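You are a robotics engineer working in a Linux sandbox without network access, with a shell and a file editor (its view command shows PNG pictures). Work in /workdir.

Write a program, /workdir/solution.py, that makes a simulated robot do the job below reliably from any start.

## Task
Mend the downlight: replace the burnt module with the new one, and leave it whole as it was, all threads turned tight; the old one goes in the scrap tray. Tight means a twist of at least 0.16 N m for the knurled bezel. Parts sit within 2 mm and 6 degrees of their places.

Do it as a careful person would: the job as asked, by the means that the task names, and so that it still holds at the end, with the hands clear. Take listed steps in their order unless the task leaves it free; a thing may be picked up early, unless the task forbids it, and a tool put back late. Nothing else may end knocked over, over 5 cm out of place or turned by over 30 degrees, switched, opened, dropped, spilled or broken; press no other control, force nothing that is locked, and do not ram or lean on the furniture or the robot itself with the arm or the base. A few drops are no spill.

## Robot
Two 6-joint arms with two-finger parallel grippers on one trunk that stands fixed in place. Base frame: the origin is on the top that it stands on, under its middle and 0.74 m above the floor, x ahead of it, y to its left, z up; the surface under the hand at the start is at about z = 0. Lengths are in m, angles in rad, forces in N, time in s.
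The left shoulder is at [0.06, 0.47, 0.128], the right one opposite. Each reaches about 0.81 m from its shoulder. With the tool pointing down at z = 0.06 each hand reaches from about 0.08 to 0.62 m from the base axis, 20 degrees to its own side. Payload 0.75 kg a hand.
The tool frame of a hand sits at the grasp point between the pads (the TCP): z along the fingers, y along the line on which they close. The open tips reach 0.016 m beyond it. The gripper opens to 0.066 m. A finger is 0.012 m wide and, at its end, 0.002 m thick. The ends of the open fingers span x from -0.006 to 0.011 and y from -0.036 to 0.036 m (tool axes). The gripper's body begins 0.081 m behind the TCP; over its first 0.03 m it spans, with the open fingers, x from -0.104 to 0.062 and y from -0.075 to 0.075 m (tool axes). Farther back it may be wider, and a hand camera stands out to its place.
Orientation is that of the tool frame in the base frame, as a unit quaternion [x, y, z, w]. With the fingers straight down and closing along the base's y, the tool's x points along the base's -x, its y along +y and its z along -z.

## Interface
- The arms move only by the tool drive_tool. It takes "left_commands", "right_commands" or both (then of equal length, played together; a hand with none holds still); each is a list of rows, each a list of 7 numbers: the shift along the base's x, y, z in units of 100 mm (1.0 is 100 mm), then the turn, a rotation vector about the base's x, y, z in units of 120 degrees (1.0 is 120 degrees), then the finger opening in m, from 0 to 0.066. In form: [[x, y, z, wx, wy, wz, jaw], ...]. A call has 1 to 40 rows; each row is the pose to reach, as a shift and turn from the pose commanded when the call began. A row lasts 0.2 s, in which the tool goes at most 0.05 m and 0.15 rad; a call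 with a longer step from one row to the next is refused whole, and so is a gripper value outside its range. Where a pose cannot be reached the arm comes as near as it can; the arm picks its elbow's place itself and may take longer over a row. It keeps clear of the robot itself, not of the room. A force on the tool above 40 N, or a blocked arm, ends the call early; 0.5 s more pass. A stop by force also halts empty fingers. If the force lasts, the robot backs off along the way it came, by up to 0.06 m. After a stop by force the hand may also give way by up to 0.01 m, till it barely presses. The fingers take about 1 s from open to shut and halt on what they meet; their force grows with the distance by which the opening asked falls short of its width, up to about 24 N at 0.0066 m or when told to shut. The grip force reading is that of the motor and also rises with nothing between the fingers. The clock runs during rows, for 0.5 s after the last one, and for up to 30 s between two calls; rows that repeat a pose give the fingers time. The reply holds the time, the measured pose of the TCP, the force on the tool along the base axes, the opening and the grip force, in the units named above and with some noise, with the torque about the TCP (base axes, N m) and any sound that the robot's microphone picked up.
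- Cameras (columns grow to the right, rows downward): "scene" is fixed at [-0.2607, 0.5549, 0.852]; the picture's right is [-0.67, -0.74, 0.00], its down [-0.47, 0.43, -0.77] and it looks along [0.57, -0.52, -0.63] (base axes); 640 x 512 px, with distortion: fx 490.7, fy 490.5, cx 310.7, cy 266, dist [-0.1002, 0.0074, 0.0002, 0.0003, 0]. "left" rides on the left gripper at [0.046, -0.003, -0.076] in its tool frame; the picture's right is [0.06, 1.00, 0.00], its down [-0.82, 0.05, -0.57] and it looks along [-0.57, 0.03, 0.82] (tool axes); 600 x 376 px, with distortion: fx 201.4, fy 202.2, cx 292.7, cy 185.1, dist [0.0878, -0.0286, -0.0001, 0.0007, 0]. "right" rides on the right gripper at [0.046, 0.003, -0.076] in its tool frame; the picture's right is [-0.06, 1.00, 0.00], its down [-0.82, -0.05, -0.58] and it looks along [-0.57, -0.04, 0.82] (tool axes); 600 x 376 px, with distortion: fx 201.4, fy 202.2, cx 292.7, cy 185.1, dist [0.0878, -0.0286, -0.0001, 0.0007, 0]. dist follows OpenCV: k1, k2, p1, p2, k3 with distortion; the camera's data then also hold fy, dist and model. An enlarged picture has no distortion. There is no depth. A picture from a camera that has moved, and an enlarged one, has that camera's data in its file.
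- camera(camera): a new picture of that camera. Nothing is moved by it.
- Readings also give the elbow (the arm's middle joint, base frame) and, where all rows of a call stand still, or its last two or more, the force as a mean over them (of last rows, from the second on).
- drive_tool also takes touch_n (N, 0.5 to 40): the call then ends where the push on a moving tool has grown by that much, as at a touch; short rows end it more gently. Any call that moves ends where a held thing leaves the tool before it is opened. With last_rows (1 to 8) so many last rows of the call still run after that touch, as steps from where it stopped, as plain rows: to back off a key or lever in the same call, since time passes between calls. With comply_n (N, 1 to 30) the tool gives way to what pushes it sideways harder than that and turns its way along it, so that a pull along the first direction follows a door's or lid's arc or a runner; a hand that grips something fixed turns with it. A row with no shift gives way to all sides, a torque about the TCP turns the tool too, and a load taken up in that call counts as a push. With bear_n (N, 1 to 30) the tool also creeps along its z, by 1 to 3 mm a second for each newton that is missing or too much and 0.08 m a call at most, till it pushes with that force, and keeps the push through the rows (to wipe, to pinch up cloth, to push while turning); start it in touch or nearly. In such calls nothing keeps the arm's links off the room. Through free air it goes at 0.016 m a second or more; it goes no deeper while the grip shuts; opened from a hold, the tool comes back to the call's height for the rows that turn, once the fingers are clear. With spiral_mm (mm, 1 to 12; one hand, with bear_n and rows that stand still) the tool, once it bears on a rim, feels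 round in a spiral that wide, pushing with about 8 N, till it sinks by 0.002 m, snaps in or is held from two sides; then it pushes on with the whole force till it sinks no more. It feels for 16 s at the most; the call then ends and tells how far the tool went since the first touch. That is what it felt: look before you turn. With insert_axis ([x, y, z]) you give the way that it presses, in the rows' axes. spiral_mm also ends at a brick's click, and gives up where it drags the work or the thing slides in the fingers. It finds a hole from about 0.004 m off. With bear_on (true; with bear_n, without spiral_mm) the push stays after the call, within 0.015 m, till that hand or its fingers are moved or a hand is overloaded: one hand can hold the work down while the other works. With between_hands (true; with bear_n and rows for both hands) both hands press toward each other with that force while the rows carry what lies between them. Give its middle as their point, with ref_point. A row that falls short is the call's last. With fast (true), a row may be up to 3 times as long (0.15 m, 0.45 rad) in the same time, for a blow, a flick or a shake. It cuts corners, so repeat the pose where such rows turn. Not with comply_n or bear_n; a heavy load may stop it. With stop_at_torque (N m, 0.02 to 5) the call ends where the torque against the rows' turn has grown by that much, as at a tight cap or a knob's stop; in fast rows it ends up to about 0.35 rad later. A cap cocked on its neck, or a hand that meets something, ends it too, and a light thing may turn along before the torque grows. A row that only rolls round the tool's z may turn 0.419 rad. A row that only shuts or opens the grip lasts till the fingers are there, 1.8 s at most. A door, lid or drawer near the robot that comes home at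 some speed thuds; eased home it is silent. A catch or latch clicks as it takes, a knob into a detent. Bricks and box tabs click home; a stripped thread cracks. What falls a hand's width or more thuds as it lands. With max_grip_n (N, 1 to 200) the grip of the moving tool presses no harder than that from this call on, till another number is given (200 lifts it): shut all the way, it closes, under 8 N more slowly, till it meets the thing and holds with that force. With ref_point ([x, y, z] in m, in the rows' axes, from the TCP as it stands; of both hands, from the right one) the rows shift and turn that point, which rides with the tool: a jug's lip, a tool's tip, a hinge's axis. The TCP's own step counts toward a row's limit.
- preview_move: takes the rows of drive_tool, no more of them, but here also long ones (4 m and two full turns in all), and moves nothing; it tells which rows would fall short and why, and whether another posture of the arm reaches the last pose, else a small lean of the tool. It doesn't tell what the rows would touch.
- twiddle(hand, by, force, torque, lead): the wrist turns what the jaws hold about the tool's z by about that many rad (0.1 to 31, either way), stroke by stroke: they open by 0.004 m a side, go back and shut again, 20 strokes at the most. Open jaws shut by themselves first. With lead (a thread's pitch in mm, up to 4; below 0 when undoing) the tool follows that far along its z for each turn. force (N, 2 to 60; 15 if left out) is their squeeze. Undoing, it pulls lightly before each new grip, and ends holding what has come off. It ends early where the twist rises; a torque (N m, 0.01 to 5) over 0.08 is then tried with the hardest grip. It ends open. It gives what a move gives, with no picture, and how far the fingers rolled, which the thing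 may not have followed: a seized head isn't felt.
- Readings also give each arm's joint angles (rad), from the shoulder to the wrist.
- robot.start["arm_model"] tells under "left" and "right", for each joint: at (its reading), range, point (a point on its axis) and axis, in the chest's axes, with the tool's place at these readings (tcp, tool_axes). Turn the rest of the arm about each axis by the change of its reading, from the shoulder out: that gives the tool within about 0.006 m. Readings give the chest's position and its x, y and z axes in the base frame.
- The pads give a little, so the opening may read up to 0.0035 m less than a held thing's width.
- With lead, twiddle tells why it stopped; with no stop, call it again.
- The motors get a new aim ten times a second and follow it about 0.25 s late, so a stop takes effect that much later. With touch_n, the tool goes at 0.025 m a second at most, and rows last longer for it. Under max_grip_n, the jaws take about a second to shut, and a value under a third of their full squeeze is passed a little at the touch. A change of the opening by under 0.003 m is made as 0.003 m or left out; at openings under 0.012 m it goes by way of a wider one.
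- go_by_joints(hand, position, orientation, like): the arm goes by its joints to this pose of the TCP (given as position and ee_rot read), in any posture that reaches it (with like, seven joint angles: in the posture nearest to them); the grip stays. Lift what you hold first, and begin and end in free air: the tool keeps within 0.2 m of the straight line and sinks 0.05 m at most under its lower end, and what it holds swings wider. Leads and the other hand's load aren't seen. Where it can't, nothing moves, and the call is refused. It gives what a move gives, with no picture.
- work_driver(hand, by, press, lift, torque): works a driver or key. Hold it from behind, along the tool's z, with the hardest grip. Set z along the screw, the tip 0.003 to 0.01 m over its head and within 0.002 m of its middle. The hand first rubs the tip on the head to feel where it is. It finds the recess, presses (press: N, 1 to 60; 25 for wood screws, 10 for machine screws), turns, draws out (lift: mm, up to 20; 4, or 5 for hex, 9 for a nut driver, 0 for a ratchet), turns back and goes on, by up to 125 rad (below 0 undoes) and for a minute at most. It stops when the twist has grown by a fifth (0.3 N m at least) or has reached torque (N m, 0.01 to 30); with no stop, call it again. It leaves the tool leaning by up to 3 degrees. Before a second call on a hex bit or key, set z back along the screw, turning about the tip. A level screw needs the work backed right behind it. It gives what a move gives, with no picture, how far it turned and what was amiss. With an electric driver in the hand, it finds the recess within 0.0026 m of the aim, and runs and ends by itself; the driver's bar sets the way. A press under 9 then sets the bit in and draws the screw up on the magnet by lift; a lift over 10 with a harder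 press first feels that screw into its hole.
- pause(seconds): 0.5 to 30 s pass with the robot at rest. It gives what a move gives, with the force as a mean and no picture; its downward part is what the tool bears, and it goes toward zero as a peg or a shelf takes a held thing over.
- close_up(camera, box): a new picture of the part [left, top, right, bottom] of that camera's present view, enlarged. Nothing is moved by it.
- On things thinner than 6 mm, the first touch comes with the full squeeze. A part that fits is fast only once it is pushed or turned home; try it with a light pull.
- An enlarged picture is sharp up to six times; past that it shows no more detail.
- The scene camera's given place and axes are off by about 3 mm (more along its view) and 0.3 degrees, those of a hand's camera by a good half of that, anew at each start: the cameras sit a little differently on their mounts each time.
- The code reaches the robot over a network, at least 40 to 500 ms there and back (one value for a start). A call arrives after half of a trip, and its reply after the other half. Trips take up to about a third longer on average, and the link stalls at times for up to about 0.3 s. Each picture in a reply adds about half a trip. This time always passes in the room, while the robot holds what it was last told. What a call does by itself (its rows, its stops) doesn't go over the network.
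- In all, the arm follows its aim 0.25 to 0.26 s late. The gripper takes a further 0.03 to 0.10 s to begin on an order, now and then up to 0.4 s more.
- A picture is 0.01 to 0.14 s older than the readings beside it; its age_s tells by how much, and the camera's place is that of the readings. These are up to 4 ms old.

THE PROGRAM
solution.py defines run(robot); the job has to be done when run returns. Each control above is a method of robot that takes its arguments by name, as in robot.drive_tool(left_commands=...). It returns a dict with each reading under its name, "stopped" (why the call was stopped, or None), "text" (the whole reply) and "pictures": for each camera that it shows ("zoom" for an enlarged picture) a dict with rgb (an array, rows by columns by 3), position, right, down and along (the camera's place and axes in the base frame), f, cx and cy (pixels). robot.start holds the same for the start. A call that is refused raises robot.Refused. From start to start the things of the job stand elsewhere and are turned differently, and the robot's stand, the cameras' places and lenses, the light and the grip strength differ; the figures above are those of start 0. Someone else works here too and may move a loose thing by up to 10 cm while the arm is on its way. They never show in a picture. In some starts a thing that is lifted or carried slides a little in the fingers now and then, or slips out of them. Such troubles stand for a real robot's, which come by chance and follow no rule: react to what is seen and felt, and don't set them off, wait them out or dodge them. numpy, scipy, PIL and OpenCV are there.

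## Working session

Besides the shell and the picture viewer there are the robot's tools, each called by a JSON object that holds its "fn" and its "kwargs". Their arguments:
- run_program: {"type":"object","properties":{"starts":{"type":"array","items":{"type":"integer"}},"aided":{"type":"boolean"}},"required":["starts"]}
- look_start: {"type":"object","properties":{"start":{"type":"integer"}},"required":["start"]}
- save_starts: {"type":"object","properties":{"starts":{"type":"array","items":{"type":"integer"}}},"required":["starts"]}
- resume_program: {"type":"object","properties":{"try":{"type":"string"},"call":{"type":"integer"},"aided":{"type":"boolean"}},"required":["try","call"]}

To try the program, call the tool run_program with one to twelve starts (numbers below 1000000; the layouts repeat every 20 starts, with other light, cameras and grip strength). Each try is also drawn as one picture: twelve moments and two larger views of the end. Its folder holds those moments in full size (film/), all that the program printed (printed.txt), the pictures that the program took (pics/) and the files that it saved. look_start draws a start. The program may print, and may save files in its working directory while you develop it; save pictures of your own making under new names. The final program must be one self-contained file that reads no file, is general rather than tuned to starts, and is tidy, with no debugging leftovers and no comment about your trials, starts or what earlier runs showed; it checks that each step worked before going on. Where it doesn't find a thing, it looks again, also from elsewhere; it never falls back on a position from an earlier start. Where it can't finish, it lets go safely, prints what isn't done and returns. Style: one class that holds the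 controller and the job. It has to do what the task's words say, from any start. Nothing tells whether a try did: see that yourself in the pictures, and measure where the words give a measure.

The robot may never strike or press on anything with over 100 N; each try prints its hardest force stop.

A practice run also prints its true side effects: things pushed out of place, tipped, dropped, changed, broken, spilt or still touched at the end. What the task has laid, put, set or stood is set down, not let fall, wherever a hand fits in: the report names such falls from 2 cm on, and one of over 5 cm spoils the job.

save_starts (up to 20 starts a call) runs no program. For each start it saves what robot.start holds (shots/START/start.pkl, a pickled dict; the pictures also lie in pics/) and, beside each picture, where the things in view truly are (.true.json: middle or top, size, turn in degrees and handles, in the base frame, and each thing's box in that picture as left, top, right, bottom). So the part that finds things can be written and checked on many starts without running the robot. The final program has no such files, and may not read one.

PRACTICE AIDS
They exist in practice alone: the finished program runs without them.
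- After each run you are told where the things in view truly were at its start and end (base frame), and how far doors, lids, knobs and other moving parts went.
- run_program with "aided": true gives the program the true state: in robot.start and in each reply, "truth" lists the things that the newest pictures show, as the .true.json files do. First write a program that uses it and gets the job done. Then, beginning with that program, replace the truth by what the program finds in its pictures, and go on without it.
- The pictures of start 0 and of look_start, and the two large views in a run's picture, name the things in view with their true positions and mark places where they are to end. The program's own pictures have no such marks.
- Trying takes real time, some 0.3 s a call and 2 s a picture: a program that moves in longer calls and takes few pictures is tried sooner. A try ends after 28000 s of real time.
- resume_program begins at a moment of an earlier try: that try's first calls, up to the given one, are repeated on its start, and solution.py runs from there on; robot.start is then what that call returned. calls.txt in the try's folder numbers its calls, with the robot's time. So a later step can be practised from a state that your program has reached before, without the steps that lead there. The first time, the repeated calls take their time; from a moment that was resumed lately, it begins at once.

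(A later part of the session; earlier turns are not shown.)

```bash
cd /workdir && cat src/c_ctl.py
```

```text
class Mender:
    """Drives both arms and does the job. A step that goes wrong raises RuntimeError."""

    def __init__(self, robot):
        self.robot = robot
        self.state = dict(robot.start)
        self.lenses = dict(robot.start["pictures"])
        self.arms = {side: self.make_arm(side) for side in ("left", "right")}
        self.worker = None  # the arm that works at the lamp
        self.jig = self.tray = None
        self.places = {}  # the pose of each single part whose place is known
        self.lost_at = np.array([0.3, 0, 0])  # where a missing part is looked for first
        self.bare = []  # places that a close look has shown to be empty
        self.calibrated, self.screwed, self.tight = False, True, False

    # ------------------------------------------------------------ readings

    def make_arm(self, side):
        model = self.state["arm_model"][side]
        chest = pose_of(self.state["chest position"], self.state["chest axes"])
        signs = MIRROR if side == "left" else np.ones(6)
        arm = SimpleNamespace(
            side=side, signs=signs, zero=np.array(model["at"])[JOINTS] * signs,
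            points=place(chest, np.array(model["point"])[JOINTS]),
            axes=unit(np.array(model["axis"])[JOINTS] @ chest[:3, :3].T) * signs[:, None],
            tool=chest @ pose_of(model["tcp"], model["tool_axes"]),
            slack=np.zeros(6), jaw=OPEN, part=None, held=None)
        self.uncalibrate(arm)
        arm.shoulder, arm.q = arm.points[1], arm.zero.copy()
        arm.mount = inv(arm.tool) @ camera_pose(self.lenses[side])
        arm.aim = inverse(arm, tool_pose(place(arm.tool, PADS) + 0.008 * UP, heading_of(arm.tool)), arm.q)
        return arm

    def uncalibrate(self, arm):
        arm.errors, arm.doubt = np.zeros(len(ARM_ERRORS)), np.diag(ARM_ERRORS ** 2)

    def ask(self, control, **arguments):
        try:
            reply = getattr(self.robot, control)(**arguments)
        except self.robot.Refused as refusal:
            raise RuntimeError(f"the robot refused: {refusal}") from refusal
        self.state.update(reply)
        for side, arm in self.arms.items():
            if side + "_position" in reply:
                pose = frame(reply[side + "_position"], Rotation.from_quat(reply[side + "_ee_rot"]).as_rotvec())
                arm.q = inverse(arm, pose, np.array(reply[side + "_joint angles"])[JOINTS] * arm.signs)
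        return reply

    def hand(self, arm):
        return true_tool(arm, arm.q, arm.errors)

    def tip(self, arm):
        """The point of the tool that is steered: the held part's foot, or else the pads."""
        return arm.held[:3, 3] if arm.part else PADS

    def other(self, arm):
        return self.arms["left" if arm.side == "right" else "right"]

    def push(self, arm):
        """The upward force on a hand."""
        return self.state[arm.side + "_contact_force"][2]

    def twist(self, arm):
        """The torque with which a hand screws in."""
        return self.state[arm.side + "_ft_torque"][2]

    def width(self, arm):
        return self.state[arm.side + "_grip_width"]

    def holds(self, arm, part):
        return abs(self.width(arm) - 2 * part.radius + 0.0015) < 0.004

    def holder(self):
        return next((arm for arm in self.arms.values() if arm.part), None)

    def bearing(self, arm, point):
        return np.arctan2(point[1] - arm.shoulder[1], point[0] - arm.shoulder[0])

    def joints_for(self, arm, pose, near=None):
        """The joint readings at which the tool truly has this pose."""
        q = near
        if near is None:
            bearing = self.bearing(arm, pose[:3, 3])
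            q = np.array([bearing, 0.1, 1.7, 0, 1.3, wrap(bearing - heading_of(pose))])
        q = inverse(arm, shifted(pose, -arm.errors[18:]), q)
        return q - arm.errors[:6] - arm.errors[6:12] * forward(arm, q)[1][2]

    # ------------------------------------------------------------ where things are

    def forget(self, *parts):
        for part in parts:
            for piece in pieces(part):
                self.places.pop(piece, None)

    def missing(self, doubted=()):
        """The parts that are neither in a hand nor at a known place that is not in doubt."""
        known = {*self.places, *(piece for arm in self.arms.values() for piece in pieces(arm.part))} - set(doubted)
        return [part for part in PARTS if known.isdisjoint(pieces(part))]

    def pile(self, point):
        """The parts that lie at a place, from the bottom up."""
        return [part for part in PARTS if part in self.places and apart(middle_of(part, self.places[part]), point) < 0.02]

    def stack(self):
        return self.pile(self.jig[:3, 3])

    def uppermost(self, part):
        """What is to be taken first at a part's place, and its pose. The lens stays in the reflector if it sits there."""
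        part = LENS if part is PAIR else part
        *lower, top = self.pile(middle_of(part, self.places[part]))
        if top is LENS and REFLECTOR in lower and sits(self.places[LENS], pieces(PAIR, self.places[REFLECTOR])[LENS]):
            return PAIR, self.places[REFLECTOR]
        return top, self.places[top]

    def at_lamp(self, point):
        return apart(point, self.jig[:3, 3]) < 0.02

    def pin_turn(self, pose):
        """The least turn that brings a module's holes in line with the pins."""
        return wrap(yaw_of(self.jig) + np.pi / 2 - yaw_of(pose), np.pi)

    def seated(self, part):
        pose = self.places.get(part, np.eye(4))
        height = np.clip(pose[2, 3], TIGHT_HEIGHT, part.seat) if part is BEZEL else part.seat
        return sits(pose, shifted(self.jig, UP * height)) and (part is not NEW or abs(self.pin_turn(pose)) < 0.08)

    def in_order(self):
        """Whether all that is on the lamp may stay there."""
        return all(part is proper and self.seated(part) for part, proper in zip(self.stack(), MENDED))

    def is_due(self, part):
        return self.in_order() and MENDED[len(self.stack())] in pieces(part)

    def scrapped(self):
        if self.tray is None or BURNT not in self.places:
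            return False
        return (np.abs(place(inv(self.tray), middle_of(BURNT, self.places[BURNT]))) < (0.045, 0.06, 0.03)).all()

    def obstacles(self, but=None, lamp=NEW.entry):
        """Posts (x, y, top, radius) that stand for the jig, the lamp up to some height, the tray and the parts."""
        shapes = [(self.jig, [UP * lamp], 0.026), (self.jig, patch([0.011], [0.039], 0.031), 0.015),
                  (self.jig, patch([0.02], [0.015, 0.045], 0.009), 0.028)]
        if self.tray is not None:
            shapes += [(self.tray, border(0.053, 0.068, 0.035), 0.012), (self.tray, [UP * TRAY_FLOOR], 0.04)]
        posts = [(*point, radius) for pose, points, radius in shapes for point in place(pose, points)]
        return np.array(posts + [post_of(part, pose) for part, pose in self.places.items() if part not in pieces(but)])

    # ------------------------------------------------------------ moving

    def drive(self, arm, aims, **options):
        """Play joint aims as rows, keeping track of the aim and of each joint's slack; tells if a stop ended it."""
        aims = [aim for a, b in zip([arm.aim, *aims], aims) for aim in short_steps(arm, a, b)]
        for first in range(0, len(aims), 40):
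            path, before = np.array([arm.aim, *aims[first:first + 40]]), arm.q
            start, *poses = (forward(arm, aim)[0] for aim in path)
            rows = [[*(pose - start)[:3, 3] * 10, *turn_of(pose @ inv(start)) / np.radians(120), arm.jaw]
                    for pose in poses]
            reply = self.ask("drive_tool", **{arm.side + "_commands": np.array(rows).tolist()}, **options)
            moved = arm.q - before
            if reply["stopped"]:
                path = np.concatenate([np.linspace(a, b, 20) for a, b in zip(path, path[1:])])
                path = path[:norm(path - (arm.aim + moved), axis=1).argmin() + 1]
            if len(rows) == 1:
                slack = np.clip(arm.slack + path[-1] - arm.aim - moved, -PLAY, PLAY)
                arm.slack = np.where(np.abs(moved) > 0.003, np.sign(moved) * PLAY, slack)
            else:
                for step in np.diff(path, axis=0):
                    arm.slack = np.clip(arm.slack + step, -PLAY, PLAY)
            arm.aim = path[-1]
            if reply["stopped"]:
                if not options:
                    raise RuntimeError(reply["stopped"])
                return True
        return False

    def follow(self, arm, path):
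        """Lead the joints along a path, with each aim ahead of its joint by the joint's play."""
        aims, slack, last = [], arm.slack, arm.q
        for q in path:
            slack, last = np.clip(slack + 4 * (q - last), -PLAY, PLAY), q
            aims.append(arm.aim + q - arm.q + slack - arm.slack)
        self.drive(arm, aims)

    def travel(self, arm, goal, raised=None):
        """Go straight to a tool pose; raised, if given, lifts each pose of the way."""
        start, end = self.hand(arm), self.joints_for(arm, goal)
        shift, tilt = (goal - start)[:3, 3], swing(start[:3, 2], goal[:3, 2])
        swept = max(norm(tilt), abs(end[0] - arm.q[0])) + abs(end[5] - arm.q[5])
        count = int(max(norm(shift) / (0.02 if arm.part else 0.03), swept / 0.11)) + 1
        path, q = [], arm.q
        for share in np.arange(1, count + 1) / count:
            pose = frame(turn=tilt * share) @ start
            pose[:3, 3] = start[:3, 3] + shift * share
            q = self.joints_for(arm, pose, q)
            path.append(np.r_[q[:5], arm.q[5] + (end[5] - arm.q[5]) * share])
        if raised:
            path = [self.joints_for(arm, raised(true_tool(arm, q, arm.errors)), q) for q in path]
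        self.follow(arm, path)

    def hop(self, arm, goal, spare=0.0):
        """Go to a tool pose, rising over whatever stands in the way, with some height to spare."""
        start, posts, points = self.hand(arm), self.obstacles(lamp=BEZEL.seat + BEZEL.height), hull(OPEN)
        if arm.part:
            rims = [ring(arm.part.radius, z) for z in (0, arm.part.height)]
            posts, points = self.obstacles(), np.vstack([hull(2 * arm.part.radius), place(arm.held, np.vstack(rims))])

        def raised(pose):
            slopes = [end[2, 3] - apart(pose[:3, 3], end[:3, 3]) - pose[2, 3] for end in (start, goal)]
            least = (0.02 if arm.part else 0.06) - place(pose, points)[:, 2].min()
            return shifted(pose, UP * max(spare + max(lift(place(pose, points), posts, 0.015, 1) + 0.015, least), *slopes))

        if apart(start[:3, 3], goal[:3, 3]) > 0.015 or start[:3, 2] @ goal[:3, 2] < 0.95:
            if raised(start)[2, 3] > start[2, 3] + 0.003:
                self.travel(arm, raised(start))
            self.travel(arm, goal, raised)
            if raised(goal)[2, 3] < goal[2, 3] + 0.003:
                return
        self.travel(arm, goal)

    def rise(self, arm, by):
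        self.travel(arm, shifted(self.hand(arm), UP * by))

    def rest(self, arm):
        """Take a hand out of the way, to its own side."""
        goal = tool_pose((0.27, arm.shoulder[1], 0.26), 0)
        if apart(self.hand(arm)[:3, 3], goal[:3, 3]) > 0.05:
            if self.hand(arm)[2, 3] < 0.14:
                self.rise(arm, 0.15 - self.hand(arm)[2, 3])
            self.travel(arm, goal)

    def nudge(self, arm, shift, turn):
        """Shift the tip by a little while turning the tool, allowing for the play in the joints."""
        pose, jac = forward(arm, arm.q)
        effect = jac[:3] - np.cross(pose[:3, :3] @ self.tip(arm), jac[3:].T).T
        aim, aim_jac = forward(arm, arm.aim)
        free = -0.8 * (PLAY + arm.slack), 0.8 * (PLAY - arm.slack)
        order = np.r_[0, 0, 0, turn]
        for gain in [1] + [0.8] * 7:
            turns = np.linalg.solve(aim_jac, order)
            order[:3] += gain * (shift - effect @ (turns - np.clip(turns, *free)))
        order[:3] *= min(1, 0.04 / (norm(order[:3]) + 1e-9))
        self.drive(arm, [inverse(arm, frame(aim[:3, 3] + order[:3], turn) @ frame(turn=turn_of(aim)), arm.aim)])

    def miss(self, arm, goal):
        """The shift of the tip, and the turn if it is worth making, that take the tool to a pose."""
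        hand = self.hand(arm)
        turn = turn_of(goal @ inv(hand))
        return place(goal, self.tip(arm)) - place(hand, self.tip(arm)), turn * (norm(turn) > 0.01)

    def settle(self, arm, goal, within):
        """Nudge the tool until its tip is where it would be at a pose."""
        for _ in range(12):
            shift, turn = self.miss(arm, goal)
            level = abs(shift[2]) < 0.0015
            if level and norm(shift[:2]) < within and norm(turn) < 0.02:
                return
            self.nudge(arm, shift * (0.8, 0.8, 0 if level else 0.6), 0.5 * turn)
        if norm(self.miss(arm, goal)[0]) > 0.004:
            raise RuntimeError("the hand does not get to its place")

    def creep(self, arm, goal, pace=0.004):
        """Go up or down to a tool pose until there or until something is met; tells how far short it is."""
        shift, turn = self.miss(arm, goal)
        way, free, stalls = np.sign(shift[2]), None, 0
        for _ in range(40):
            left = way * shift[2]
            if left < 0.001 or stalls > 3:
                break
            step, steer = min(pace, left), stalls < 2
            self.nudge(arm, np.r_[shift[:2] * steer, way * step], 0.6 * turn * steer)
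            shift, turn = self.miss(arm, goal)
            stalls = stalls + 1 if left - way * shift[2] < 0.6 * step else 0
            against = -way * self.push(arm)
            if free is not None and against - free > (4 if stalls else 10):
                break
            if free is None or not stalls:
                free = against
        return way * shift[2]

    def roll(self, arm, angle, pace=0.4, **options):
        """Turn the last joint alone; a positive angle screws a thread in."""
        count = int(abs(angle) / pace) + 1
        return self.drive(arm, [arm.aim + np.eye(6)[5] * angle * k / count for k in range(1, count + 1)], **options)

    def grip(self, arm, opening):
        arm.jaw = opening
        self.drive(arm, [arm.aim])

    # ------------------------------------------------------------ looking

    def look(self, camera, centre=None, radius=0.0):
        """A view from a camera: the whole picture, or enlarged round a ball."""
        lens, arm = self.lenses[camera], self.arms.get(camera)
        if centre is None:
            picture = self.ask("camera", camera=camera)["pictures"][camera]
        else:
            pose = true_camera(arm, arm.q, arm.errors) if arm else camera_pose(lens)
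            corners = place(inv(pose), centre) + radius * np.vstack([np.eye(3), -np.eye(3)])
            pixels, size = project(lens, corners), np.array(np.shape(lens["rgb"])[1::-1])
            half = size * np.clip((np.ptp(pixels, axis=0) / size).max(), 1 / 6, 1) / 2
            middle = np.clip((pixels.min(0) + pixels.max(0)) / 2, half, size - half)
            box = np.r_[middle - half, middle + half].round().astype(int).tolist()
            picture = self.ask("close_up", camera=camera, box=box)["pictures"]["zoom"]
        pose = camera_pose(picture)
        if arm:
            arm.q = inverse(arm, pose @ inv(arm.mount), arm.q)
            pose = true_camera(arm, arm.q, arm.errors)
        return make_view(picture, pose)

    def correct(self, arm, view, found, known, leeway):
        """Correct an arm's model by a thing that it sees, whose pose is known within some leeway.

        Gives the thing's pose as the corrected arm sees it, or None if the two don't agree."""
        seen, axes = inv(view.pose) @ found.pose, np.kron(np.eye(2), known[:3, :3])

        def misfit(errors):
            return axes @ twist_of(inv(true_camera(arm, arm.q, errors) @ seen) @ known)

        errors, noise = arm.errors, 2 * axes @ found.spread @ axes.T + np.diag(np.square(leeway))
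        for _ in range(3):
            miss = misfit(errors)
            jac = np.stack([(misfit(errors + 1e-5 * e) - miss) / 1e-5 for e in np.eye(len(errors))], 1)
            weight, miss = inv(jac @ arm.doubt @ jac.T + noise), miss + jac @ (arm.errors - errors)
            gain = arm.doubt @ jac.T @ weight
            errors = arm.errors - gain @ miss
        if miss @ weight @ miss > 80:
            return None
        arm.errors, arm.doubt = errors, arm.doubt - gain @ jac @ arm.doubt
        return true_camera(arm, arm.q, errors) @ seen

    def grounded(self, camera, view, found):
        """The pose of a part that is seen on the bench. Lying free and seen from close by, it corrects the arm."""
        part, pose, posts = found.part, found.pose, self.obstacles()
        base = base_of(part, pose)
        if norm(base - view.pose[:3, 3]) > 0.22:
            return stood(part, pose, base * LEVEL)
        if found.share < 0.7 or (apart(posts[:, :2], base[:2]) - posts[:, 3]).min() < part.radius:
            return pose
        leeway = (1, 1, 4e-4, 4e-3, 4e-3, 1) if abs(pose[2, 2]) > 0.7 else (1, 1, 3e-3, 1, 1, 1)
        corrected = self.correct(self.arms[camera], view, found, rested(part, pose), leeway)
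        return pose if corrected is None else rested(part, corrected)

    def sight(self, camera, point, reach=0.02):
        """Look closely at a place, and note which part is uppermost there and how it lies; gives that part, if any."""
        pile = self.pile(point)
        points = {part: point * LEVEL + UP * part.seat * self.at_lamp(point) for part in self.missing(pile)}
        if not points:
            return None
        middle = np.mean([foot + UP * part.height / 2 for part, foot in points.items()], 0)
        view = self.look(camera, middle, max(map(size_of, points)) + reach)
        vague = camera != "scene" and not (self.calibrated and camera == self.worker.side)
        found = recognise(view, points, reach, 0.1 if vague else 0.012 if camera == "scene" else 0.025)
        if found:
            top = post_of(found.part, found.pose)[2]
            self.forget(*(part for part in pile if part.entry >= found.part.entry or post_of(part, self.places[part])[2] > top))
            pose = found.pose if self.at_lamp(point) else self.grounded(camera, view, found)
            self.places.update(pieces(found.part, pose))
        return found and found.part

    def review(self):
        """See what is on top of the lamp; it is taken to be empty if nothing shows from three sides."""
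        arm, middle = self.worker, self.jig[:3, 3]
        self.rest(self.other(arm))
        arm.jaw = OPEN
        for turn in 0, 0.8, -0.8:
            self.hop(arm, tool_pose(middle + 0.13 * UP, self.bearing(arm, middle) + turn, LEAN))
            if self.sight(arm.side, middle, 0.012):
                return
        self.forget(*self.stack())

    def viewpoints(self, cameras):
        """Cameras to search with: first as they stand, then with the hands out of the way and at other places."""
        yield from cameras
        if self.holder():
            return
        if self.calibrated:
            self.review()
        arms = sorted(self.arms.values(), key=lambda arm: apart(arm.shoulder, self.lost_at))
        for arm in arms:
            self.rest(arm)
        yield "scene"
        for arm in arms:
            inward = -np.sign(arm.shoulder[1])
            for bearing in sorted(inward * np.array([-0.7, 0, 0.7, 1.2]),
                                  key=lambda bearing: abs(bearing - self.bearing(arm, self.lost_at))):
                point = place(frame(arm.shoulder * LEVEL, UP * bearing), (0.3, 0, 0.24))
                self.travel(arm, tool_pose(point, bearing, -0.1))
                yield arm.side
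            self.rest(arm)

    def locate(self, thing, first="scene"):
        """The rough pose of the lamp or the tray."""
        for camera in self.viewpoints(dict.fromkeys([first, "scene", *self.arms])):
            pose = search(self.look(camera), thing)
            if pose is not None:
                return pose
        raise RuntimeError(f"the {thing.name} is nowhere to be seen")

    def scan(self, camera, part):
        """Look closely at the likeliest places that show a part's colours, until some missing part turns up."""
        posts = self.obstacles(lamp=BEZEL.seat + BEZEL.height)
        points = leads(self.look(camera), part, posts[posts[:, 2] > TRAY_FLOOR], self.lost_at)
        points = (point for point in points if all(apart(point, bare) > 0.015 for bare in self.bare))
        return any(self.sight(camera, point, 0.03) for point in islice(points, 3))

    def find(self):
        """Find one of the missing parts."""
        missing = self.missing()
        for camera in self.viewpoints(["scene", *self.arms]):
            if self.missing() != missing or self.scan(camera, missing[0]):
                return
        self.bare = []
        raise RuntimeError(f"the {missing[0].name} is nowhere to be seen")

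    def inspect(self, arm, part, guess):
        """The pose of a part that should be close to a guessed one, or pitched from it, if it is seen so."""
        middle, across = middle_of(part, guess), self.hand(arm)[:3, 1]
        guesses = [frame(middle, across * pitch) @ frame(-middle) @ guess for pitch in (0, 0.15, -0.15, 0.3, -0.3)]
        found = best_of(measure(self.look(arm.side, middle, size_of(part) + 0.008), part, guesses, 0.012))
        return found and found.pose

    def check_hold(self, arm):
        """Measure how the part lies in the hand."""
        part, guess = arm.part, self.hand(arm) @ arm.held
        pose = self.inspect(arm, part, guess) if self.holds(arm, part) else None
        if pose is None or norm(middle_of(part, pose) - middle_of(part, guess)) > 0.008:
            raise RuntimeError(f"the {part.name} is not in the hand as it should be")
        arm.held = inv(self.hand(arm)) @ pose
```

```bash
cd /workdir && cat src/d_job.py; cat src/dev.py src/x7.py src/x9.py
```

```text
    # ------------------------------------------------------------ getting ready

    def survey(self):
        """Find the lamp, and choose the arm that works there."""
        rough = self.locate(LAMP)
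        view = self.look("scene", rough[:3, 3] + 0.04 * UP, 0.1)
        found = fit(view, slide(view, rough, lamp_outline, 60)[0], lamp_outline, (0.02, 0.02, 0.02, 1e-4, 1e-4, 0.15),
                    (20, 12, 6, 3))
        self.jig = frame(rough[:3, 3], UP * yaw_of(found.pose if found.share > 0.4 else rough))
        self.places = {part: shifted(self.jig, UP * part.seat) for part in (BURNT, REFLECTOR, LENS, BEZEL)}
        self.worker, self.lost_at = self.arms["left" if rough[1, 3] > -0.025 else "right"], rough[:3, 3]
        self.rest(self.other(self.worker))

    def sight_jig(self, arm, rough):
        """Correct an arm's model by a look at the jig, if that is made out."""
        view, guesses = self.look(arm.side, self.jig[:3, 3] + 0.04 * UP, 0.09 if rough else 0.065), [self.jig]
        if rough:
            turns = np.vstack([(0, 0, 0), 0.08 * np.eye(3), -0.08 * np.eye(3)])
            guesses = [slide(view, self.jig @ frame(turn=turn), lamp_outline, 70)[0] for turn in turns]
        found = best_of([fit(view, guess, lamp_outline, reaches=(12, 8, 4, 3, 3) if rough else (8, 4, 3))
                         for guess in guesses], 0.8 if rough else 0.6)
        return found and self.correct(arm, view, found, self.jig, [1e-4] * 3 + [1e-3] * 3) is not None

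    def calibrate(self):
        """Learn the working arm's errors by looking at the jig from several sides."""
        arm, middle = self.worker, self.jig[:3, 3]
        bearing, sightings = self.bearing(arm, middle), 0
        self.rest(self.other(arm))
        self.uncalibrate(arm)
        for heading, lean, offset in 2 * [
                (0, 0.2, (-0.02, 0, 0.16)), (0, 0.3, (0, 0, 0.125)), (0.8, 0.4, (-0.05, -0.05, 0.14)),
                (-0.8, 0.4, (-0.05, 0.05, 0.14)), (-2, 0, (0, 0, 0.125)), (2, 0, (0, 0, 0.125)), (0, 0, (0, 0, 0.125))]:
            margin = 0 if sightings else 0.01
            self.travel(arm, tool_pose(place(frame(middle + margin * UP, UP * bearing), offset), bearing + heading, lean))
            if (sightings and self.sight_jig(arm, rough=False)) or self.sight_jig(arm, rough=True):
                sightings += 1
            if sightings >= 6 and heading == lean == 0:
                self.calibrated = True
                return
        raise RuntimeError("the hand's camera does not make out the jig")

    # ------------------------------------------------------------ taking

    def placer(self, part):
        """The arm that puts a part where it belongs."""
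        if part is BURNT:
            return min(self.arms.values(), key=lambda arm: apart(self.tray[:3, 3], arm.shoulder))
        return self.worker

    def reaches(self, arm, pose):
        """Whether an arm gets to a tool pose with its elbow and its wrist well bent."""
        q = self.joints_for(arm, pose)
        return q[2] > 0.4 and q[4] > 0.4 and abs(q[3]) < 1.9 and abs(q[5]) < ROLL_LIMIT

    def best_grasp(self, arm, part, pose):
        """The tool pose for taking a part: with room for the hand, and easy to seat it or to right it from."""
        point = place(pose, UP * (part.hold if tilt_of(pose) < 1 else part.waist))
        point[2] = max(point[2], base_of(part, pose)[2] + 0.009)
        bearing, posts, points = self.bearing(arm, point), self.obstacles(but=part), hull(arm.jaw)
        back, options = max(point[0] + 0.02, self.jig[0, 3] + 0.07), []  # what stands farther back is not known
        for heading in bearing + np.linspace(-2.6, 2.6, 53):
            for lean in LEANS[0] + 0.02, -0.3, 0, LEAN, 0.6, LEANS[1] - 0.01:
                tool = tool_pose((0, 0, 0), heading, lean)
                square = swing(tool[:3, 1], unit(tool[:3, 1] - pose[:3, 2] * (pose[:3, 2] @ tool[:3, 1])))
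                if norm(square) < 0.35:
                    tool = frame(point, square) @ tool
                    outside = place(tool, points)
                    cost = laying(part, pose[:3, 2] @ tool[:3, :3])[0] + 3 * norm(square) ** 2
                    cost += 0.1 * (heading - bearing) ** 2 + 0.5 * (lean - LEAN) ** 2
                    cost += 1000 * max(0, lift(outside, posts, 0.003, 3))
                    cost += 100 * max(0, 0.075 - apart(outside, 0).min(), (outside @ (1, 0, -0.7)).max() - back)
                    if part is NEW and arm is self.worker:
                        cost += 0.5 * wrap(heading + self.pin_turn(pose) - self.bearing(arm, self.jig[:3, 3]), np.pi) ** 2
                    options.append((cost, tool))
        for _, tool in sorted(options, key=lambda option: option[0]):
            if self.reaches(arm, tool):
                return tool
        raise RuntimeError(f"the {part.name} is out of reach")

    def approach(self, arm, part, pose):
        """Hover over a part and see how it lies; gives its pose and the tool's for it, or None if it has gone."""
        goal = self.best_grasp(arm, part, pose)
        for _ in range(3):
            self.hop(arm, goal @ frame(-0.06 * UP))
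            self.lost_at, before = middle_of(part, pose), goal
            seen = self.sight(arm.side, self.lost_at)
            if not seen:
                self.forget(part)
                self.bare.append(self.lost_at)
                return None
            top, pose = self.uppermost(seen)
            if top is not part:
                return None
            goal = self.best_grasp(arm, part, pose)
            change = twist_of(inv(before) @ goal)
            if norm(change[:3]) < 0.012 and norm(change[3:]) < 0.35:
                break
        return pose, goal

    def grasp(self, arm, part, pose, goal):
        """Come down round a part and shut the fingers on it."""
        self.forget(part)
        self.travel(arm, shifted(goal, UP * (post_of(part, pose)[2] + 0.012 - place(goal, PADS)[2])))
        if self.creep(arm, goal, 0.007) > 0.003:
            raise RuntimeError(f"the fingers meet something on their way to the {part.name}")
        self.settle(arm, goal, 0.001)
        self.grip(arm, 0)
        if not self.holds(arm, part):
            raise RuntimeError(f"the fingers missed the {part.name}")
        arm.part, arm.held, self.bare = part, inv(self.hand(arm)) @ pose, []

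    def take(self, wanted):
        """Pick up a part from the lamp or the bench, or first what lies on it."""
        part, pose = self.uppermost(wanted)
        point = middle_of(part, pose)
        arm = self.worker if self.at_lamp(point) else min(
            self.arms.values(), key=lambda arm: (max(REACH, apart(point, arm.shoulder)), arm is not self.placer(part)))
        self.rest(self.other(arm))
        arm.jaw = OPEN if self.at_lamp(point) else min(OPEN, 2 * part.radius + 0.017)
        plan = self.approach(arm, part, pose)
        if plan:
            self.grasp(arm, part, *plan)
            start, nested = self.hand(arm), (part.entry - part.seat) * self.at_lamp(point)
            if self.creep(arm, shifted(start, UP * (nested + 0.012)), 0.005) > 0.006:
                self.creep(arm, start)
                self.screwed = part is BEZEL and self.at_lamp(point)
                self.release(arm)
                raise RuntimeError(f"the {part.name} is stuck")
            self.check_hold(arm)

    # ------------------------------------------------------------ putting down

    def handy(self, arm):
        """Whether the part in a hand is held so that it can go to its place."""
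        return laying(arm.part, arm.held[:3, 2])[0] < 0.12

    def free_spot(self, arm, relay=False):
        """A bare place on the bench near the lamp; for a relay, one that both arms reach."""
        spots, middle, posts = grid((0.13, 0.45), (-0.45, 0.45), 0.01), self.jig[:3, 3], self.obstacles()
        clutter = coverage(self.look("scene"), spots, ("not green", np.vstack([ring(0.02, 0), ring(0.05, 0)])))
        cost, room = apart(spots, middle) + 0.3 * clutter, 0.07 if self.handy(arm) else 0.14
        limits = [(apart(spots[:, None, :2], posts[:, :2]) - posts[:, 3]).min(1) - room,
                  middle[0] - 0.02 - spots[:, 0], apart(spots, 0) - 0.1 - room]
        for user in self.arms.values() if relay else [arm]:
            limits += [REACH - 0.02 - apart(spots, user.shoulder), apart(spots, user.shoulder) - 0.24]
        if not relay:
            cost += 0.5 * np.maximum(0, REACH - apart(spots, self.other(arm).shoulder))
        return spots[(cost - 30 * np.minimum(0, limits).sum(0)).argmin()]

    def carrying(self, arm, point, heading=None):
        """The tool pose that has the held part standing on a point, facing as it does or another way.

        Over the lamp, the new module's holes are in line with the pins."""
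        up = laying(arm.part, arm.held[:3, 2])[1]
        tool = tool_pose(point, heading_of(self.hand(arm)) if heading is None else heading, lean_of(up))
        pose = frame(turn=swing(tool[:3, :3] @ up, UP)) @ tool @ arm.held
        if arm.part is NEW and self.at_lamp(point):
            pose = frame(turn=UP * self.pin_turn(pose)) @ pose
        return stood(arm.part, pose, point) @ inv(arm.held)

    def facing(self, arm, point):
        """The way to face at a point: along the arm, or across it where the hand has to lean far."""
        bearing = self.bearing(arm, point)
        return bearing + (0 if self.handy(arm) else np.copysign(np.pi / 2, wrap(heading_of(self.hand(arm)) - bearing)))

    def carry_to(self, arm, point):
        """Carry the held part to a point, and right it there if it has turned in the fingers."""
        for _ in range(3):
            self.hop(arm, self.carrying(arm, point, self.facing(arm, point)))
            self.check_hold(arm)
            if norm(self.miss(arm, self.carrying(arm, point))[1]) < 0.04:
                return
            self.rise(arm, 0.008)

    def let_go(self, arm):
        """Open the fingers and rise clear of what they held."""
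        part, arm.part = arm.part, None
        if arm.jaw == 0:
            self.grip(arm, min(OPEN, 2 * part.radius + 0.014) if part else OPEN)
        self.creep(arm, shifted(self.hand(arm), UP * ((part or BEZEL).radius + 0.002)), 0.008)
        self.rise(arm, 0.018)

    def release(self, arm):
        """Leave the held part where it stands."""
        pose = self.hand(arm) @ arm.held
        self.places.update(pieces(arm.part, pose))
        self.lost_at = middle_of(arm.part, pose)
        self.let_go(arm)

    def set_down(self, arm, point):
        """Lower the held part on to a level surface, let it go and see how it stands."""
        self.carry_to(arm, point + 0.014 * UP)
        exact = arm is self.worker and self.handy(arm)
        if self.creep(arm, self.carrying(arm, point - UP * (0 if exact else 0.004))) > 0.012:
            raise RuntimeError(f"something is in the way of the {arm.part.name}")
        part = arm.part
        self.release(arm)
        if not self.sight(arm.side, self.lost_at):
            self.forget(part)

    def scrap(self, arm):
        """Lay the held module in the tray, if that is still at its place."""
        point = self.tray[:3, 3]
        self.carry_to(arm, point + 0.06 * UP)
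        self.tray = None
        self.tray = self.locate(TRAY, arm.side)
        if apart(self.tray[:3, 3], point) < 0.015:
            self.set_down(arm, self.tray[:3, 3] + TRAY_FLOOR * UP)

    def seat(self, arm):
        """Put the held part in its place on the lamp."""
        part, middle = arm.part, self.jig[:3, 3]
        for offset in (0, 0, 0), (0, 0, 0), *ring(0.001, 0, 4):
            self.carry_to(arm, middle + UP * (part.entry + 0.018))
            entry = self.carrying(arm, middle + offset + UP * (part.entry + 0.003))
            self.creep(arm, entry)
            self.settle(arm, entry, 0.0006)
            if self.creep(arm, shifted(entry, UP * (part.seat - part.entry - 0.003)), 0.003) < 0.0022:
                self.release(arm)
                return self.review()
            self.creep(arm, shifted(entry, UP * 0.005))
            self.rise(arm, 0.015)
            self.check_hold(arm)
        raise RuntimeError(f"the {part.name} does not go home")

    def deliver(self, arm):
        """Put the held part where it belongs; or else on the bench, to wait, to be righted or for the other arm."""
        relay = arm is not self.placer(arm.part)
        if relay or not self.handy(arm) or not (arm.part is BURNT or self.is_due(arm.part)):
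            self.set_down(arm, self.free_spot(arm, relay))
        elif arm.part is BURNT:
            self.scrap(arm)
        else:
            self.seat(arm)

    # ------------------------------------------------------------ the thread

    def clasp(self, arm, height, roll):
        """Take the bezel on the lamp with the hand upright and its last joint at an angle."""
        point = self.jig[:3, 3] + UP * (height + BEZEL.hold)
        bearing, arm.jaw = self.bearing(arm, point), OPEN
        goal = tool_pose(point, bearing - roll)
        if norm(self.miss(arm, goal)[0]) > 0.008:
            self.hop(arm, tool_pose(point + 0.04 * UP, bearing))
            self.roll(arm, roll - arm.q[5])
            self.travel(arm, shifted(goal, 0.03 * UP))
            self.creep(arm, goal, 0.007)
        else:
            self.roll(arm, roll - arm.q[5])
        self.settle(arm, goal, 0.001)
        self.grip(arm, 0)
        if not self.holds(arm, BEZEL):
            raise RuntimeError("the fingers missed the bezel")

    def unclasp(self, arm, guess):
        """Open the hand, turn it to the front and measure the height of the bezel."""
        self.grip(arm, OPEN)
        for roll in 0, 0.8, -0.8:
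            self.roll(arm, roll - arm.q[5])
            pose = self.inspect(arm, BEZEL, shifted(self.jig, UP * guess))
            if pose is not None:
                self.places[BEZEL] = pose
                return pose[2, 3]
        raise RuntimeError("the bezel is not seen on the lamp")

    def unscrew(self):
        """Turn the bezel out until it stops rising."""
        arm, height = self.worker, TIGHT_HEIGHT
        for _ in range(8):
            self.clasp(arm, height, ROLL_LIMIT)
            self.roll(arm, -2 * ROLL_LIMIT, 0.2)
            before, height = height, self.unclasp(arm, height + 0.001)
            if height > BEZEL.seat - 0.001 and height - before < 0.0009:
                self.screwed = False
                return self.let_go(arm)
        raise RuntimeError("the bezel does not come loose")

    def snug(self, arm, wanted):
        """Turn on in small steps until the twist is as wanted or the fingers slip; gives the twist reached."""
        start, twists = self.hand(arm), [0, 0]
        while len(twists) < 16 and np.mean(twists[-2:]) < wanted and arm.q[5] < ROLL_LIMIT + 0.1:
            self.roll(arm, 0.05)
            if norm(self.miss(arm, start)[0][:2]) > 0.002:
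                break
            twists.append(self.twist(arm))
        return np.convolve(twists, [0.5, 0.5]).max()

    def tighten(self):
        """Turn the bezel in until it is down and the twist has grown well beyond that of the running thread."""
        arm, height, running, wanted = self.worker, self.places[BEZEL][2, 3], [], 1.5 * TIGHT_TWIST
        self.screwed = True
        for _ in range(9):
            self.clasp(arm, height, -ROLL_LIMIT)
            growth = 0
            if self.roll(arm, 2 * ROLL_LIMIT, 0.2, stop_at_torque=0.1):
                idle = np.median(running or [0.1])
                growth = self.snug(arm, idle + wanted) - idle
            else:
                running.append(self.twist(arm))
            height = self.unclasp(arm, max(TIGHT_HEIGHT, height - 0.001))
            if growth >= wanted and height < TIGHT_HEIGHT + 0.001:
                self.tight = True
                print(f"The bezel is down and holds a twist of over {growth:.2f} N m.")
                return self.let_go(arm)
            if growth >= wanted:
                break
            if growth > TIGHT_TWIST / 2:
                wanted = max(TIGHT_TWIST, wanted - 0.03)
        self.unscrew()
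        self.take(BEZEL)
        raise RuntimeError("the bezel does not screw down tight")

    # ------------------------------------------------------------ the job

    def step(self):
        """Do the next thing that the places of the parts call for."""
        if self.jig is None:
            self.survey()
        elif self.tray is None:
            self.tray = self.locate(TRAY)
        elif self.holder():
            self.deliver(self.holder())
        elif self.missing():
            self.find()
        elif not self.calibrated:
            self.calibrate()
        elif not self.in_order() and self.screwed and BEZEL in self.stack():
            self.unscrew()
        elif not self.in_order():
            self.take(self.stack()[-1])
        elif not self.scrapped():
            self.take(BURNT)
        elif len(self.stack()) < len(MENDED):
            self.take(MENDED[len(self.stack())])
        else:
            self.tighten()

    def unload(self, arm):
        """Put down a part that may hang anywhere in the fingers, feeling for the bench."""
        self.creep(arm, shifted(self.hand(arm), 0.025 * UP), 0.008)
        spot = self.free_spot(arm)
        self.hop(arm, self.carrying(arm, spot + 0.035 * UP, self.facing(arm, spot)), spare=0.025)
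        self.creep(arm, self.carrying(arm, spot - 0.004 * UP))

    def free_hands(self):
        """Put down what is still held, and get the hands into free air."""
        self.ask("pause", seconds=1)
        for arm in self.arms.values():
            if arm.part and self.width(arm) > 0.01:
                self.unload(arm)
            if arm.part:
                self.lost_at = place(self.hand(arm), PADS)
            if arm.jaw == 0 or self.hand(arm)[2, 3] < 0.11:
                self.let_go(arm)

    def recover(self):
        self.free_hands()
        if self.calibrated:
            self.uncalibrate(self.other(self.worker))
            self.review()

    def withdraw(self):
        self.free_hands()
        for arm in self.arms.values():
            self.rest(arm)

    def works(self, action):
        try:
            action()
        except (RuntimeError, ValueError, cv2.error) as trouble:
            print(f"Trouble: {trouble}.")
            return False
        return True

    def undone(self):
        jobs = [] if self.scrapped() else ["the burnt module is not in the scrap tray"]
        jobs += [f"the {part.name} is not fitted" for part in MENDED if self.jig is None or not self.seated(part)]
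        return jobs if self.tight else jobs + ["the bezel is not tightened on the mended lamp"]

    def mend(self):
        action, troubles = self.step, 0
        for _ in range(100):
            action = self.step if self.works(action) else self.recover
            troubles += action == self.recover
            if self.tight or troubles > 12:
                break
        any(self.works(self.withdraw) for _ in range(3))
        print("Not done: " + "; ".join(self.undone()) + "." if self.undone() else "The downlight is mended.")

import pickle, base64
np.set_printoptions(precision=2, suppress=True, linewidth=170)
NAMED={p.name:p for p in PARTS}
LOG=open('log.txt','w'); _print=print
def print(*a,**k):
    _print(*a,**k)
    if 'file' not in k: _print(*a,file=LOG,flush=True)
_recognise=recognise; LAST={}
def recognise(view,points,reach,vague):
    f=_recognise(view,points,reach,vague); LAST.update(found=f,points=points,reach=reach); return f
class Dev(Mender):
    def __init__(s, robot, load=None):
        s.log=[]; s.views=[]; s.n=0; s.depth=0; s.k=0
        if load:
            d=pickle.loads(base64.b64decode(load)); s.__dict__.update(d); s.robot=robot; s.state=dict(robot.start); s.depth=0
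            s.places={NAMED[n]:p for n,p in s.places.items()}
            for a in s.arms.values(): a.part=a.part and NAMED[a.part]
            for k,l in s.lenses.items(): l['rgb']=np.zeros(l['rgb'],np.uint8)
            s.ask('pause',seconds=.5)
        else: super().__init__(robot)
    def p(s,*a): print(f'{s.n:3d} {s.state.get("clock",0):5.0f}'+'  '*s.depth,*a,file=LOG,flush=True)
    def ask(s, control, **a):
        r=super().ask(control, **a); s.n+=1
        s.log.append((control,a,{k:v for k,v in r.items() if k not in('pictures','text')}))
        x=[l for l in r['text'].split('\n') if l and not l.startswith(('left','right','chest','clock')) and control in('drive_tool','pause')]
        if x: s.p('>>',x)
        return r
    def mark(s):
        d={k:v for k,v in s.__dict__.items() if k not in('robot','state','log','views','places','arms','worker')}
        d['arms']={k:SimpleNamespace(**{**vars(a),'part':a.part and a.part.name}) for k,a in s.arms.items()}; d['worker']=s.worker and d['arms'][s.worker.side]
        d['places']={p.name:x for p,x in s.places.items()}
        d['lenses']={k:{**l,'rgb':np.shape(l['rgb'])} for k,l in s.lenses.items()}
        open('marks.txt','a').write(f'{s.n} '+base64.b64encode(pickle.dumps(d)).decode()+'\n')
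    def works(s,action):
        s.mark(); s.p('====',action.__name__,{p.name[:4]:(middle_of(p,x)*1e3).round().astype(int).tolist()+[round(np.degrees(tilt_of(x)))] for p,x in s.places.items()}); return super().works(action)
    def look(s,camera,centre=None,radius=0.):
        v=super().look(camera,centre,radius); s.views.append(dict(n=s.n,tag=camera,pic={k:x for k,x in v.lens.items() if k!='rgb'},pose=v.pose,jig=s.jig,centre=centre)); return v
    def told(s,part,pose): return f'{part.name} at {(base_of(part,pose)-s.jig[:3,3]*s.at_lamp(pose[:3,3]))*1e3} tilt {np.degrees(tilt_of(pose)):.1f} yaw {np.degrees(yaw_of(pose)):.1f}'
    def sight(s,camera,point,reach=.02):
        LAST.clear(); r=super().sight(camera,point,reach); f=LAST.get('found')
        if LAST: s.views[-1].update(points={p.name:x for p,x in LAST['points'].items()},reach=reach,part=f and f.part.name,found=f and f.pose)
        s.p('sight',camera,point*1e3,[p.name[:4] for p in LAST.get('points',[])],f and f'share {f.share:.2f} score {f.score:.0f} '+s.told(f.part,f.pose)); return r
    def scan(s,camera,part):
        s.p('scan',camera,part.name); k=len(s.views); posts=s.obstacles(lamp=BEZEL.seat+BEZEL.height)
        try: return super().scan(camera,part)
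        finally: s.views[k].update(scan=part.name,posts=posts,near=s.lost_at)
    def inspect(s,arm,part,guess):
        pose=super().inspect(arm,part,guess); s.views[-1].update(part=part.name,guess=guess,found=pose)
        s.p('inspect',None if pose is None else s.told(part,pose)+f' d {(middle_of(part,pose)-middle_of(part,guess))*1e3} {np.degrees(norm(pose[:3,2]-guess[:3,2])):.1f}'); return pose
    def correct(s,arm,view,found,known,leeway):
        h=s.hand(arm); r=super().correct(arm,view,found,known,leeway); s.p('correct',r is not None,f'share {found.share:.2f}',twist_of(inv(h)@s.hand(arm))*1e3); return r
    def locate(s,thing,first='scene'):
        r=super().locate(thing,first); s.p('locate',thing.name,r[:2,3]*1e3,round(np.degrees(yaw_of(r)))); return r
    def nudge(s,arm,shift,turn):
        super().nudge(arm,shift,turn); s.say(arm,'. %5.1f'%(shift[2]*1e3),s.tip(arm))
    def grip(s,arm,o): super().grip(arm,o); s.say(arm,'grip')
    def roll(s,arm,angle,pace=.4,**o): r=super().roll(arm,angle,pace,**o); s.say(arm,'roll %.2f'%angle); return r
    def travel(s,arm,goal,height=None): super().travel(arm,goal,height); s.say(arm,'travel err %s'%((s.hand(arm)-goal)[:3,3]*1e3).round(1))
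    def say(s,arm,t='',point=PADS):
        T=s.hand(arm); h=arm.side; P=T@arm.held if arm.part else T
        s.p(t,h[0],((place(T,point)-(0 if s.jig is None else s.jig[:3,3]))*1e3).round(1),'tilt',np.degrees(P[:2,2]).round(1),'q6 %.2f'%arm.q[5],'F',s.state[h+'_contact_force'],'M',s.state[h+'_ft_torque'],'w',s.state[h+'_grip_width'])
    def save(s): pickle.dump(s.log,open('log.pkl','wb')); pickle.dump(s.views,open('views.pkl','wb'))
def traced(name):
    def f(s,*a,**k):
        s.p(name.upper(),*[getattr(x,'name',None) or getattr(x,'side',None) or (x if isinstance(x,(str,float)) else x*1e3 if np.shape(x)==(3,) else '') for x in a]); s.depth+=1
        try: return getattr(Mender,name)(s,*a,**k)
        finally: s.depth-=1
    setattr(Dev,name,f)
for n_ in 'survey calibrate approach grasp take let_go set_down scrap seat unload review clasp unscrew tighten snug find rest settle creep'.split(): traced(n_)
def run(robot):
    s=Dev(robot)
    try: s.mend()
    finally: s.save()
class Faulty(Dev):
    def plan(s):
        s.rng=np.random.default_rng(int(abs(s.state['left_position'][0]*1e4+s.state['right_position'][1]*1e8))+SEED); s.leg=0
        s.faults=set(s.rng.choice(6,2,replace=False).tolist())
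    def deliver(s,arm):
        leg=s.leg; s.leg+=1
        if leg not in s.faults: return super().deliver(arm)
        r=s.rng; m=s.jig[:3,3]; b=s.bearing(arm,m); mode=r.choice(['edge','tumble'])
        if arm is not s.worker: mode='tumble'; m=s.hand(arm)[:3,3]*LEVEL
        a=r.uniform(0,6.28); way=np.array([np.cos(a),np.sin(a),0])
        if mode=='edge':
            top=max([NEW.entry]+[post_of(p,s.places[p])[2] for p in s.stack()])
            tool=s.carrying(arm,m+way*r.uniform(.005,.045)+UP*(top+r.uniform(.008,.02)),b)
        else:
            way[0]=-abs(way[0]); tool=tool_pose(m+way*r.uniform(.08,.13)+UP*r.uniform(.07,.11),b,r.choice([-.5,-.3,.7,.9]))
        s.hop(arm,tool); print('FAULT',mode,arm.part.name,((place(s.hand(arm),PADS)-s.jig[:3,3])*1e3).round())
        s.grip(arm,OPEN); s.grip(arm,0)
        raise RuntimeError('dropped')
SEED=0
def run(robot):
    s=Faulty(robot); s.plan()
    try: s.mend()
    finally: s.save()
```

```bash
cd /workdir && ls runs | tail -12; ls runs/032* | head -30; cat lib.py show.py
```

```text
031_start58
031_start59
031_start60
032_start20
032_start21
032_start22
032_start23
032_start24
032_start25
032_start26
032_start55
032_start59
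runs/032_start20:
calls.txt
film
film.png
log.pkl
log.txt
marks.txt
pics
printed.txt
solution.py
views.pkl

runs/032_start21:
calls.txt
film
film.png
log.pkl
log.txt
marks.txt
pics
printed.txt
solution.py
views.pkl

runs/032_start22:
calls.txt
film
film.png
log.pkl
log.txt
import pickle,sys,glob,json
exec(open('/workdir/src/a_geom.py').read()); exec(open('/workdir/src/b_vision.py').read())
from PIL import Image, ImageDraw
np.set_printoptions(precision=2, suppress=True, linewidth=170)
def load(run):
    d=glob.glob(f'/workdir/runs/{run}*')[0]; V=pickle.load(open(d+'/views.pkl','rb'))
    if 'rgb' not in V[0]['pic']:
        fs=sorted(glob.glob(d+'/pics/*.png'),key=lambda f:int(f.split('/')[-1].split('_')[0]))[-len(V):]
        for v,f in zip(V,fs): v['file']=f
    return V
def vw(v):
    return make_view(v['pic'] if 'rgb' in v['pic'] else {**v['pic'],'rgb':np.array(Image.open(v['file']).convert('RGB'))},v['pose'])
def overlay(view,pose,outline,reach=3,sc=2,im=None):
    im=im or Image.fromarray(np.clip(view.image,0,255).astype(np.uint8)).resize(tuple(sc*np.array(view.light.shape[::-1])),Image.BICUBIC); d=ImageDraw.Draw(im)
    seen=inv(view.pose)@pose
    pts,pix,nor,w=match_edges(view,seen,outline,reach); p0=project(view.lens,place(seen,pts)) if len(pts) else []
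    for a,b,ww in zip(p0,pix,w):
        a=(a+.5)*sc; ok=ww>.3 and norm(a/sc-.5-b)<1.2
        d.ellipse([a[0]-1.5,a[1]-1.5,a[0]+1.5,a[1]+1.5],fill=(0,255,255) if ok else (255,0,255) if ww>.3 else (255,0,0))
    return im
def montage(ims,out,cols=3,sc=.5):
    w=int(max(i.width for i in ims)*sc);h=int(max(i.height for i in ims)*sc)
    M=Image.new('RGB',(w*cols,h*((len(ims)+cols-1)//cols)))
    for k,i in enumerate(ims): M.paste(i.resize((int(i.width*sc),int(i.height*sc)),Image.LANCZOS),((k%cols)*w,(k//cols)*h))
    M.save(out)
def ortho(view,centre,z,half=.03,res=1e-4):
    g=np.arange(-half,half,res); X,Y=np.meshgrid(g,-g)
    P=np.stack([X+centre[0],Y+centre[1],X*0+z],-1)
    return sample(view.image,project(view.lens,place(inv(view.pose),P)))
from scipy.optimize import least_squares
def bundle(views,poses,make,P,free,rounds=(6,4,3,3),sp=(.001,)*3+(.01,)*3,tag=''):
    """make(P)->outline; P dict in mm"""
    P=dict(P); X=np.zeros((len(views),6)); sp=np.array(sp)
    for i,(v,p) in enumerate(zip(views,poses)):
        X[i]=twist_of(inv(p)@fit(v,p,make(P),sp*3,reaches=(4,3)).pose)
    for reach in rounds:
        obs=[]
        for i,(v,p) in enumerate(zip(views,poses)):
            seen=inv(v.pose)@p@frame(X[i,:3],X[i,3:]); eye=inv(seen)[:3,3]; O=make(P)(eye)
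            D={k:make({**P,k:P[k]+1e-4})(eye) for k in free}
            for j,e in enumerate(O):
                pts,pix,nor,w=match_edges(v,seen,lambda _:[e],reach)
                if not len(pts): continue
                idx=[norm(e[0][0]-q,axis=1).argmin() for q in pts]
                d=np.stack([(D[k][j][0][0][idx]-pts)/1e-4 if len(D[k][j][0][0])==len(e[0][0]) else 0*pts for k in free],-1)
                obs.append((i,j,pts,pix,nor,w,d))
        def res(x,split=False):
            dp=x[:len(free)]; Y=x[len(free):].reshape(-1,6)*sp; R=[]
            for i,j,pts,pix,nor,w,d in obs:
                seen=inv(views[i].pose)@poses[i]@frame(Y[i,:3],Y[i,3:])
                R.append(((project(views[i].lens,place(seen,pts+d@dp))-pix)*nor).sum(1)*(1 if split else np.sqrt(w)))
            return R if split else np.concatenate(R+[.3*x[len(free):],dp*.3])
        x=least_squares(res,np.r_[np.zeros(len(free)),(X/sp).ravel()],loss='cauchy',f_scale=.5).x
        for k,d in zip(free,x): P[k]+=d
        X=x[len(free):].reshape(-1,6)*sp
    R=res(x,True); print(tag,{k:round(float(P[k]),2) for k in free})
    for j in sorted({o[1] for o in obs}):
        r=np.concatenate([r for r,o in zip(R,obs) if o[1]==j]); w=np.concatenate([o[5] for o in obs if o[1]==j]); g=(np.abs(r)<1.2)&(w>.3)
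        print('  edge',j,'n',len(r),'good %.2f rms %.2f mean %.2f'%(g.mean(),np.sqrt((r[g]**2).mean()),r[g].mean()))

    return P,[p@frame(x[:3],x[3:]) for p,x in zip(poses,X)]
from lib import *
run=sys.argv[1]; ns=[int(x) for x in sys.argv[4:]]
V=[v for v in load(run) if v['n'] in ns]; ims=[]
for v in V:
    im=Image.open(v['file']).convert('RGB'); ImageDraw.Draw(im).text((3,3),f"{v['n']} {v['tag']}",fill=(255,0,255)); ims.append(im)
montage(ims,'mine/show.png',int(sys.argv[2]),float(sys.argv[3]))
```

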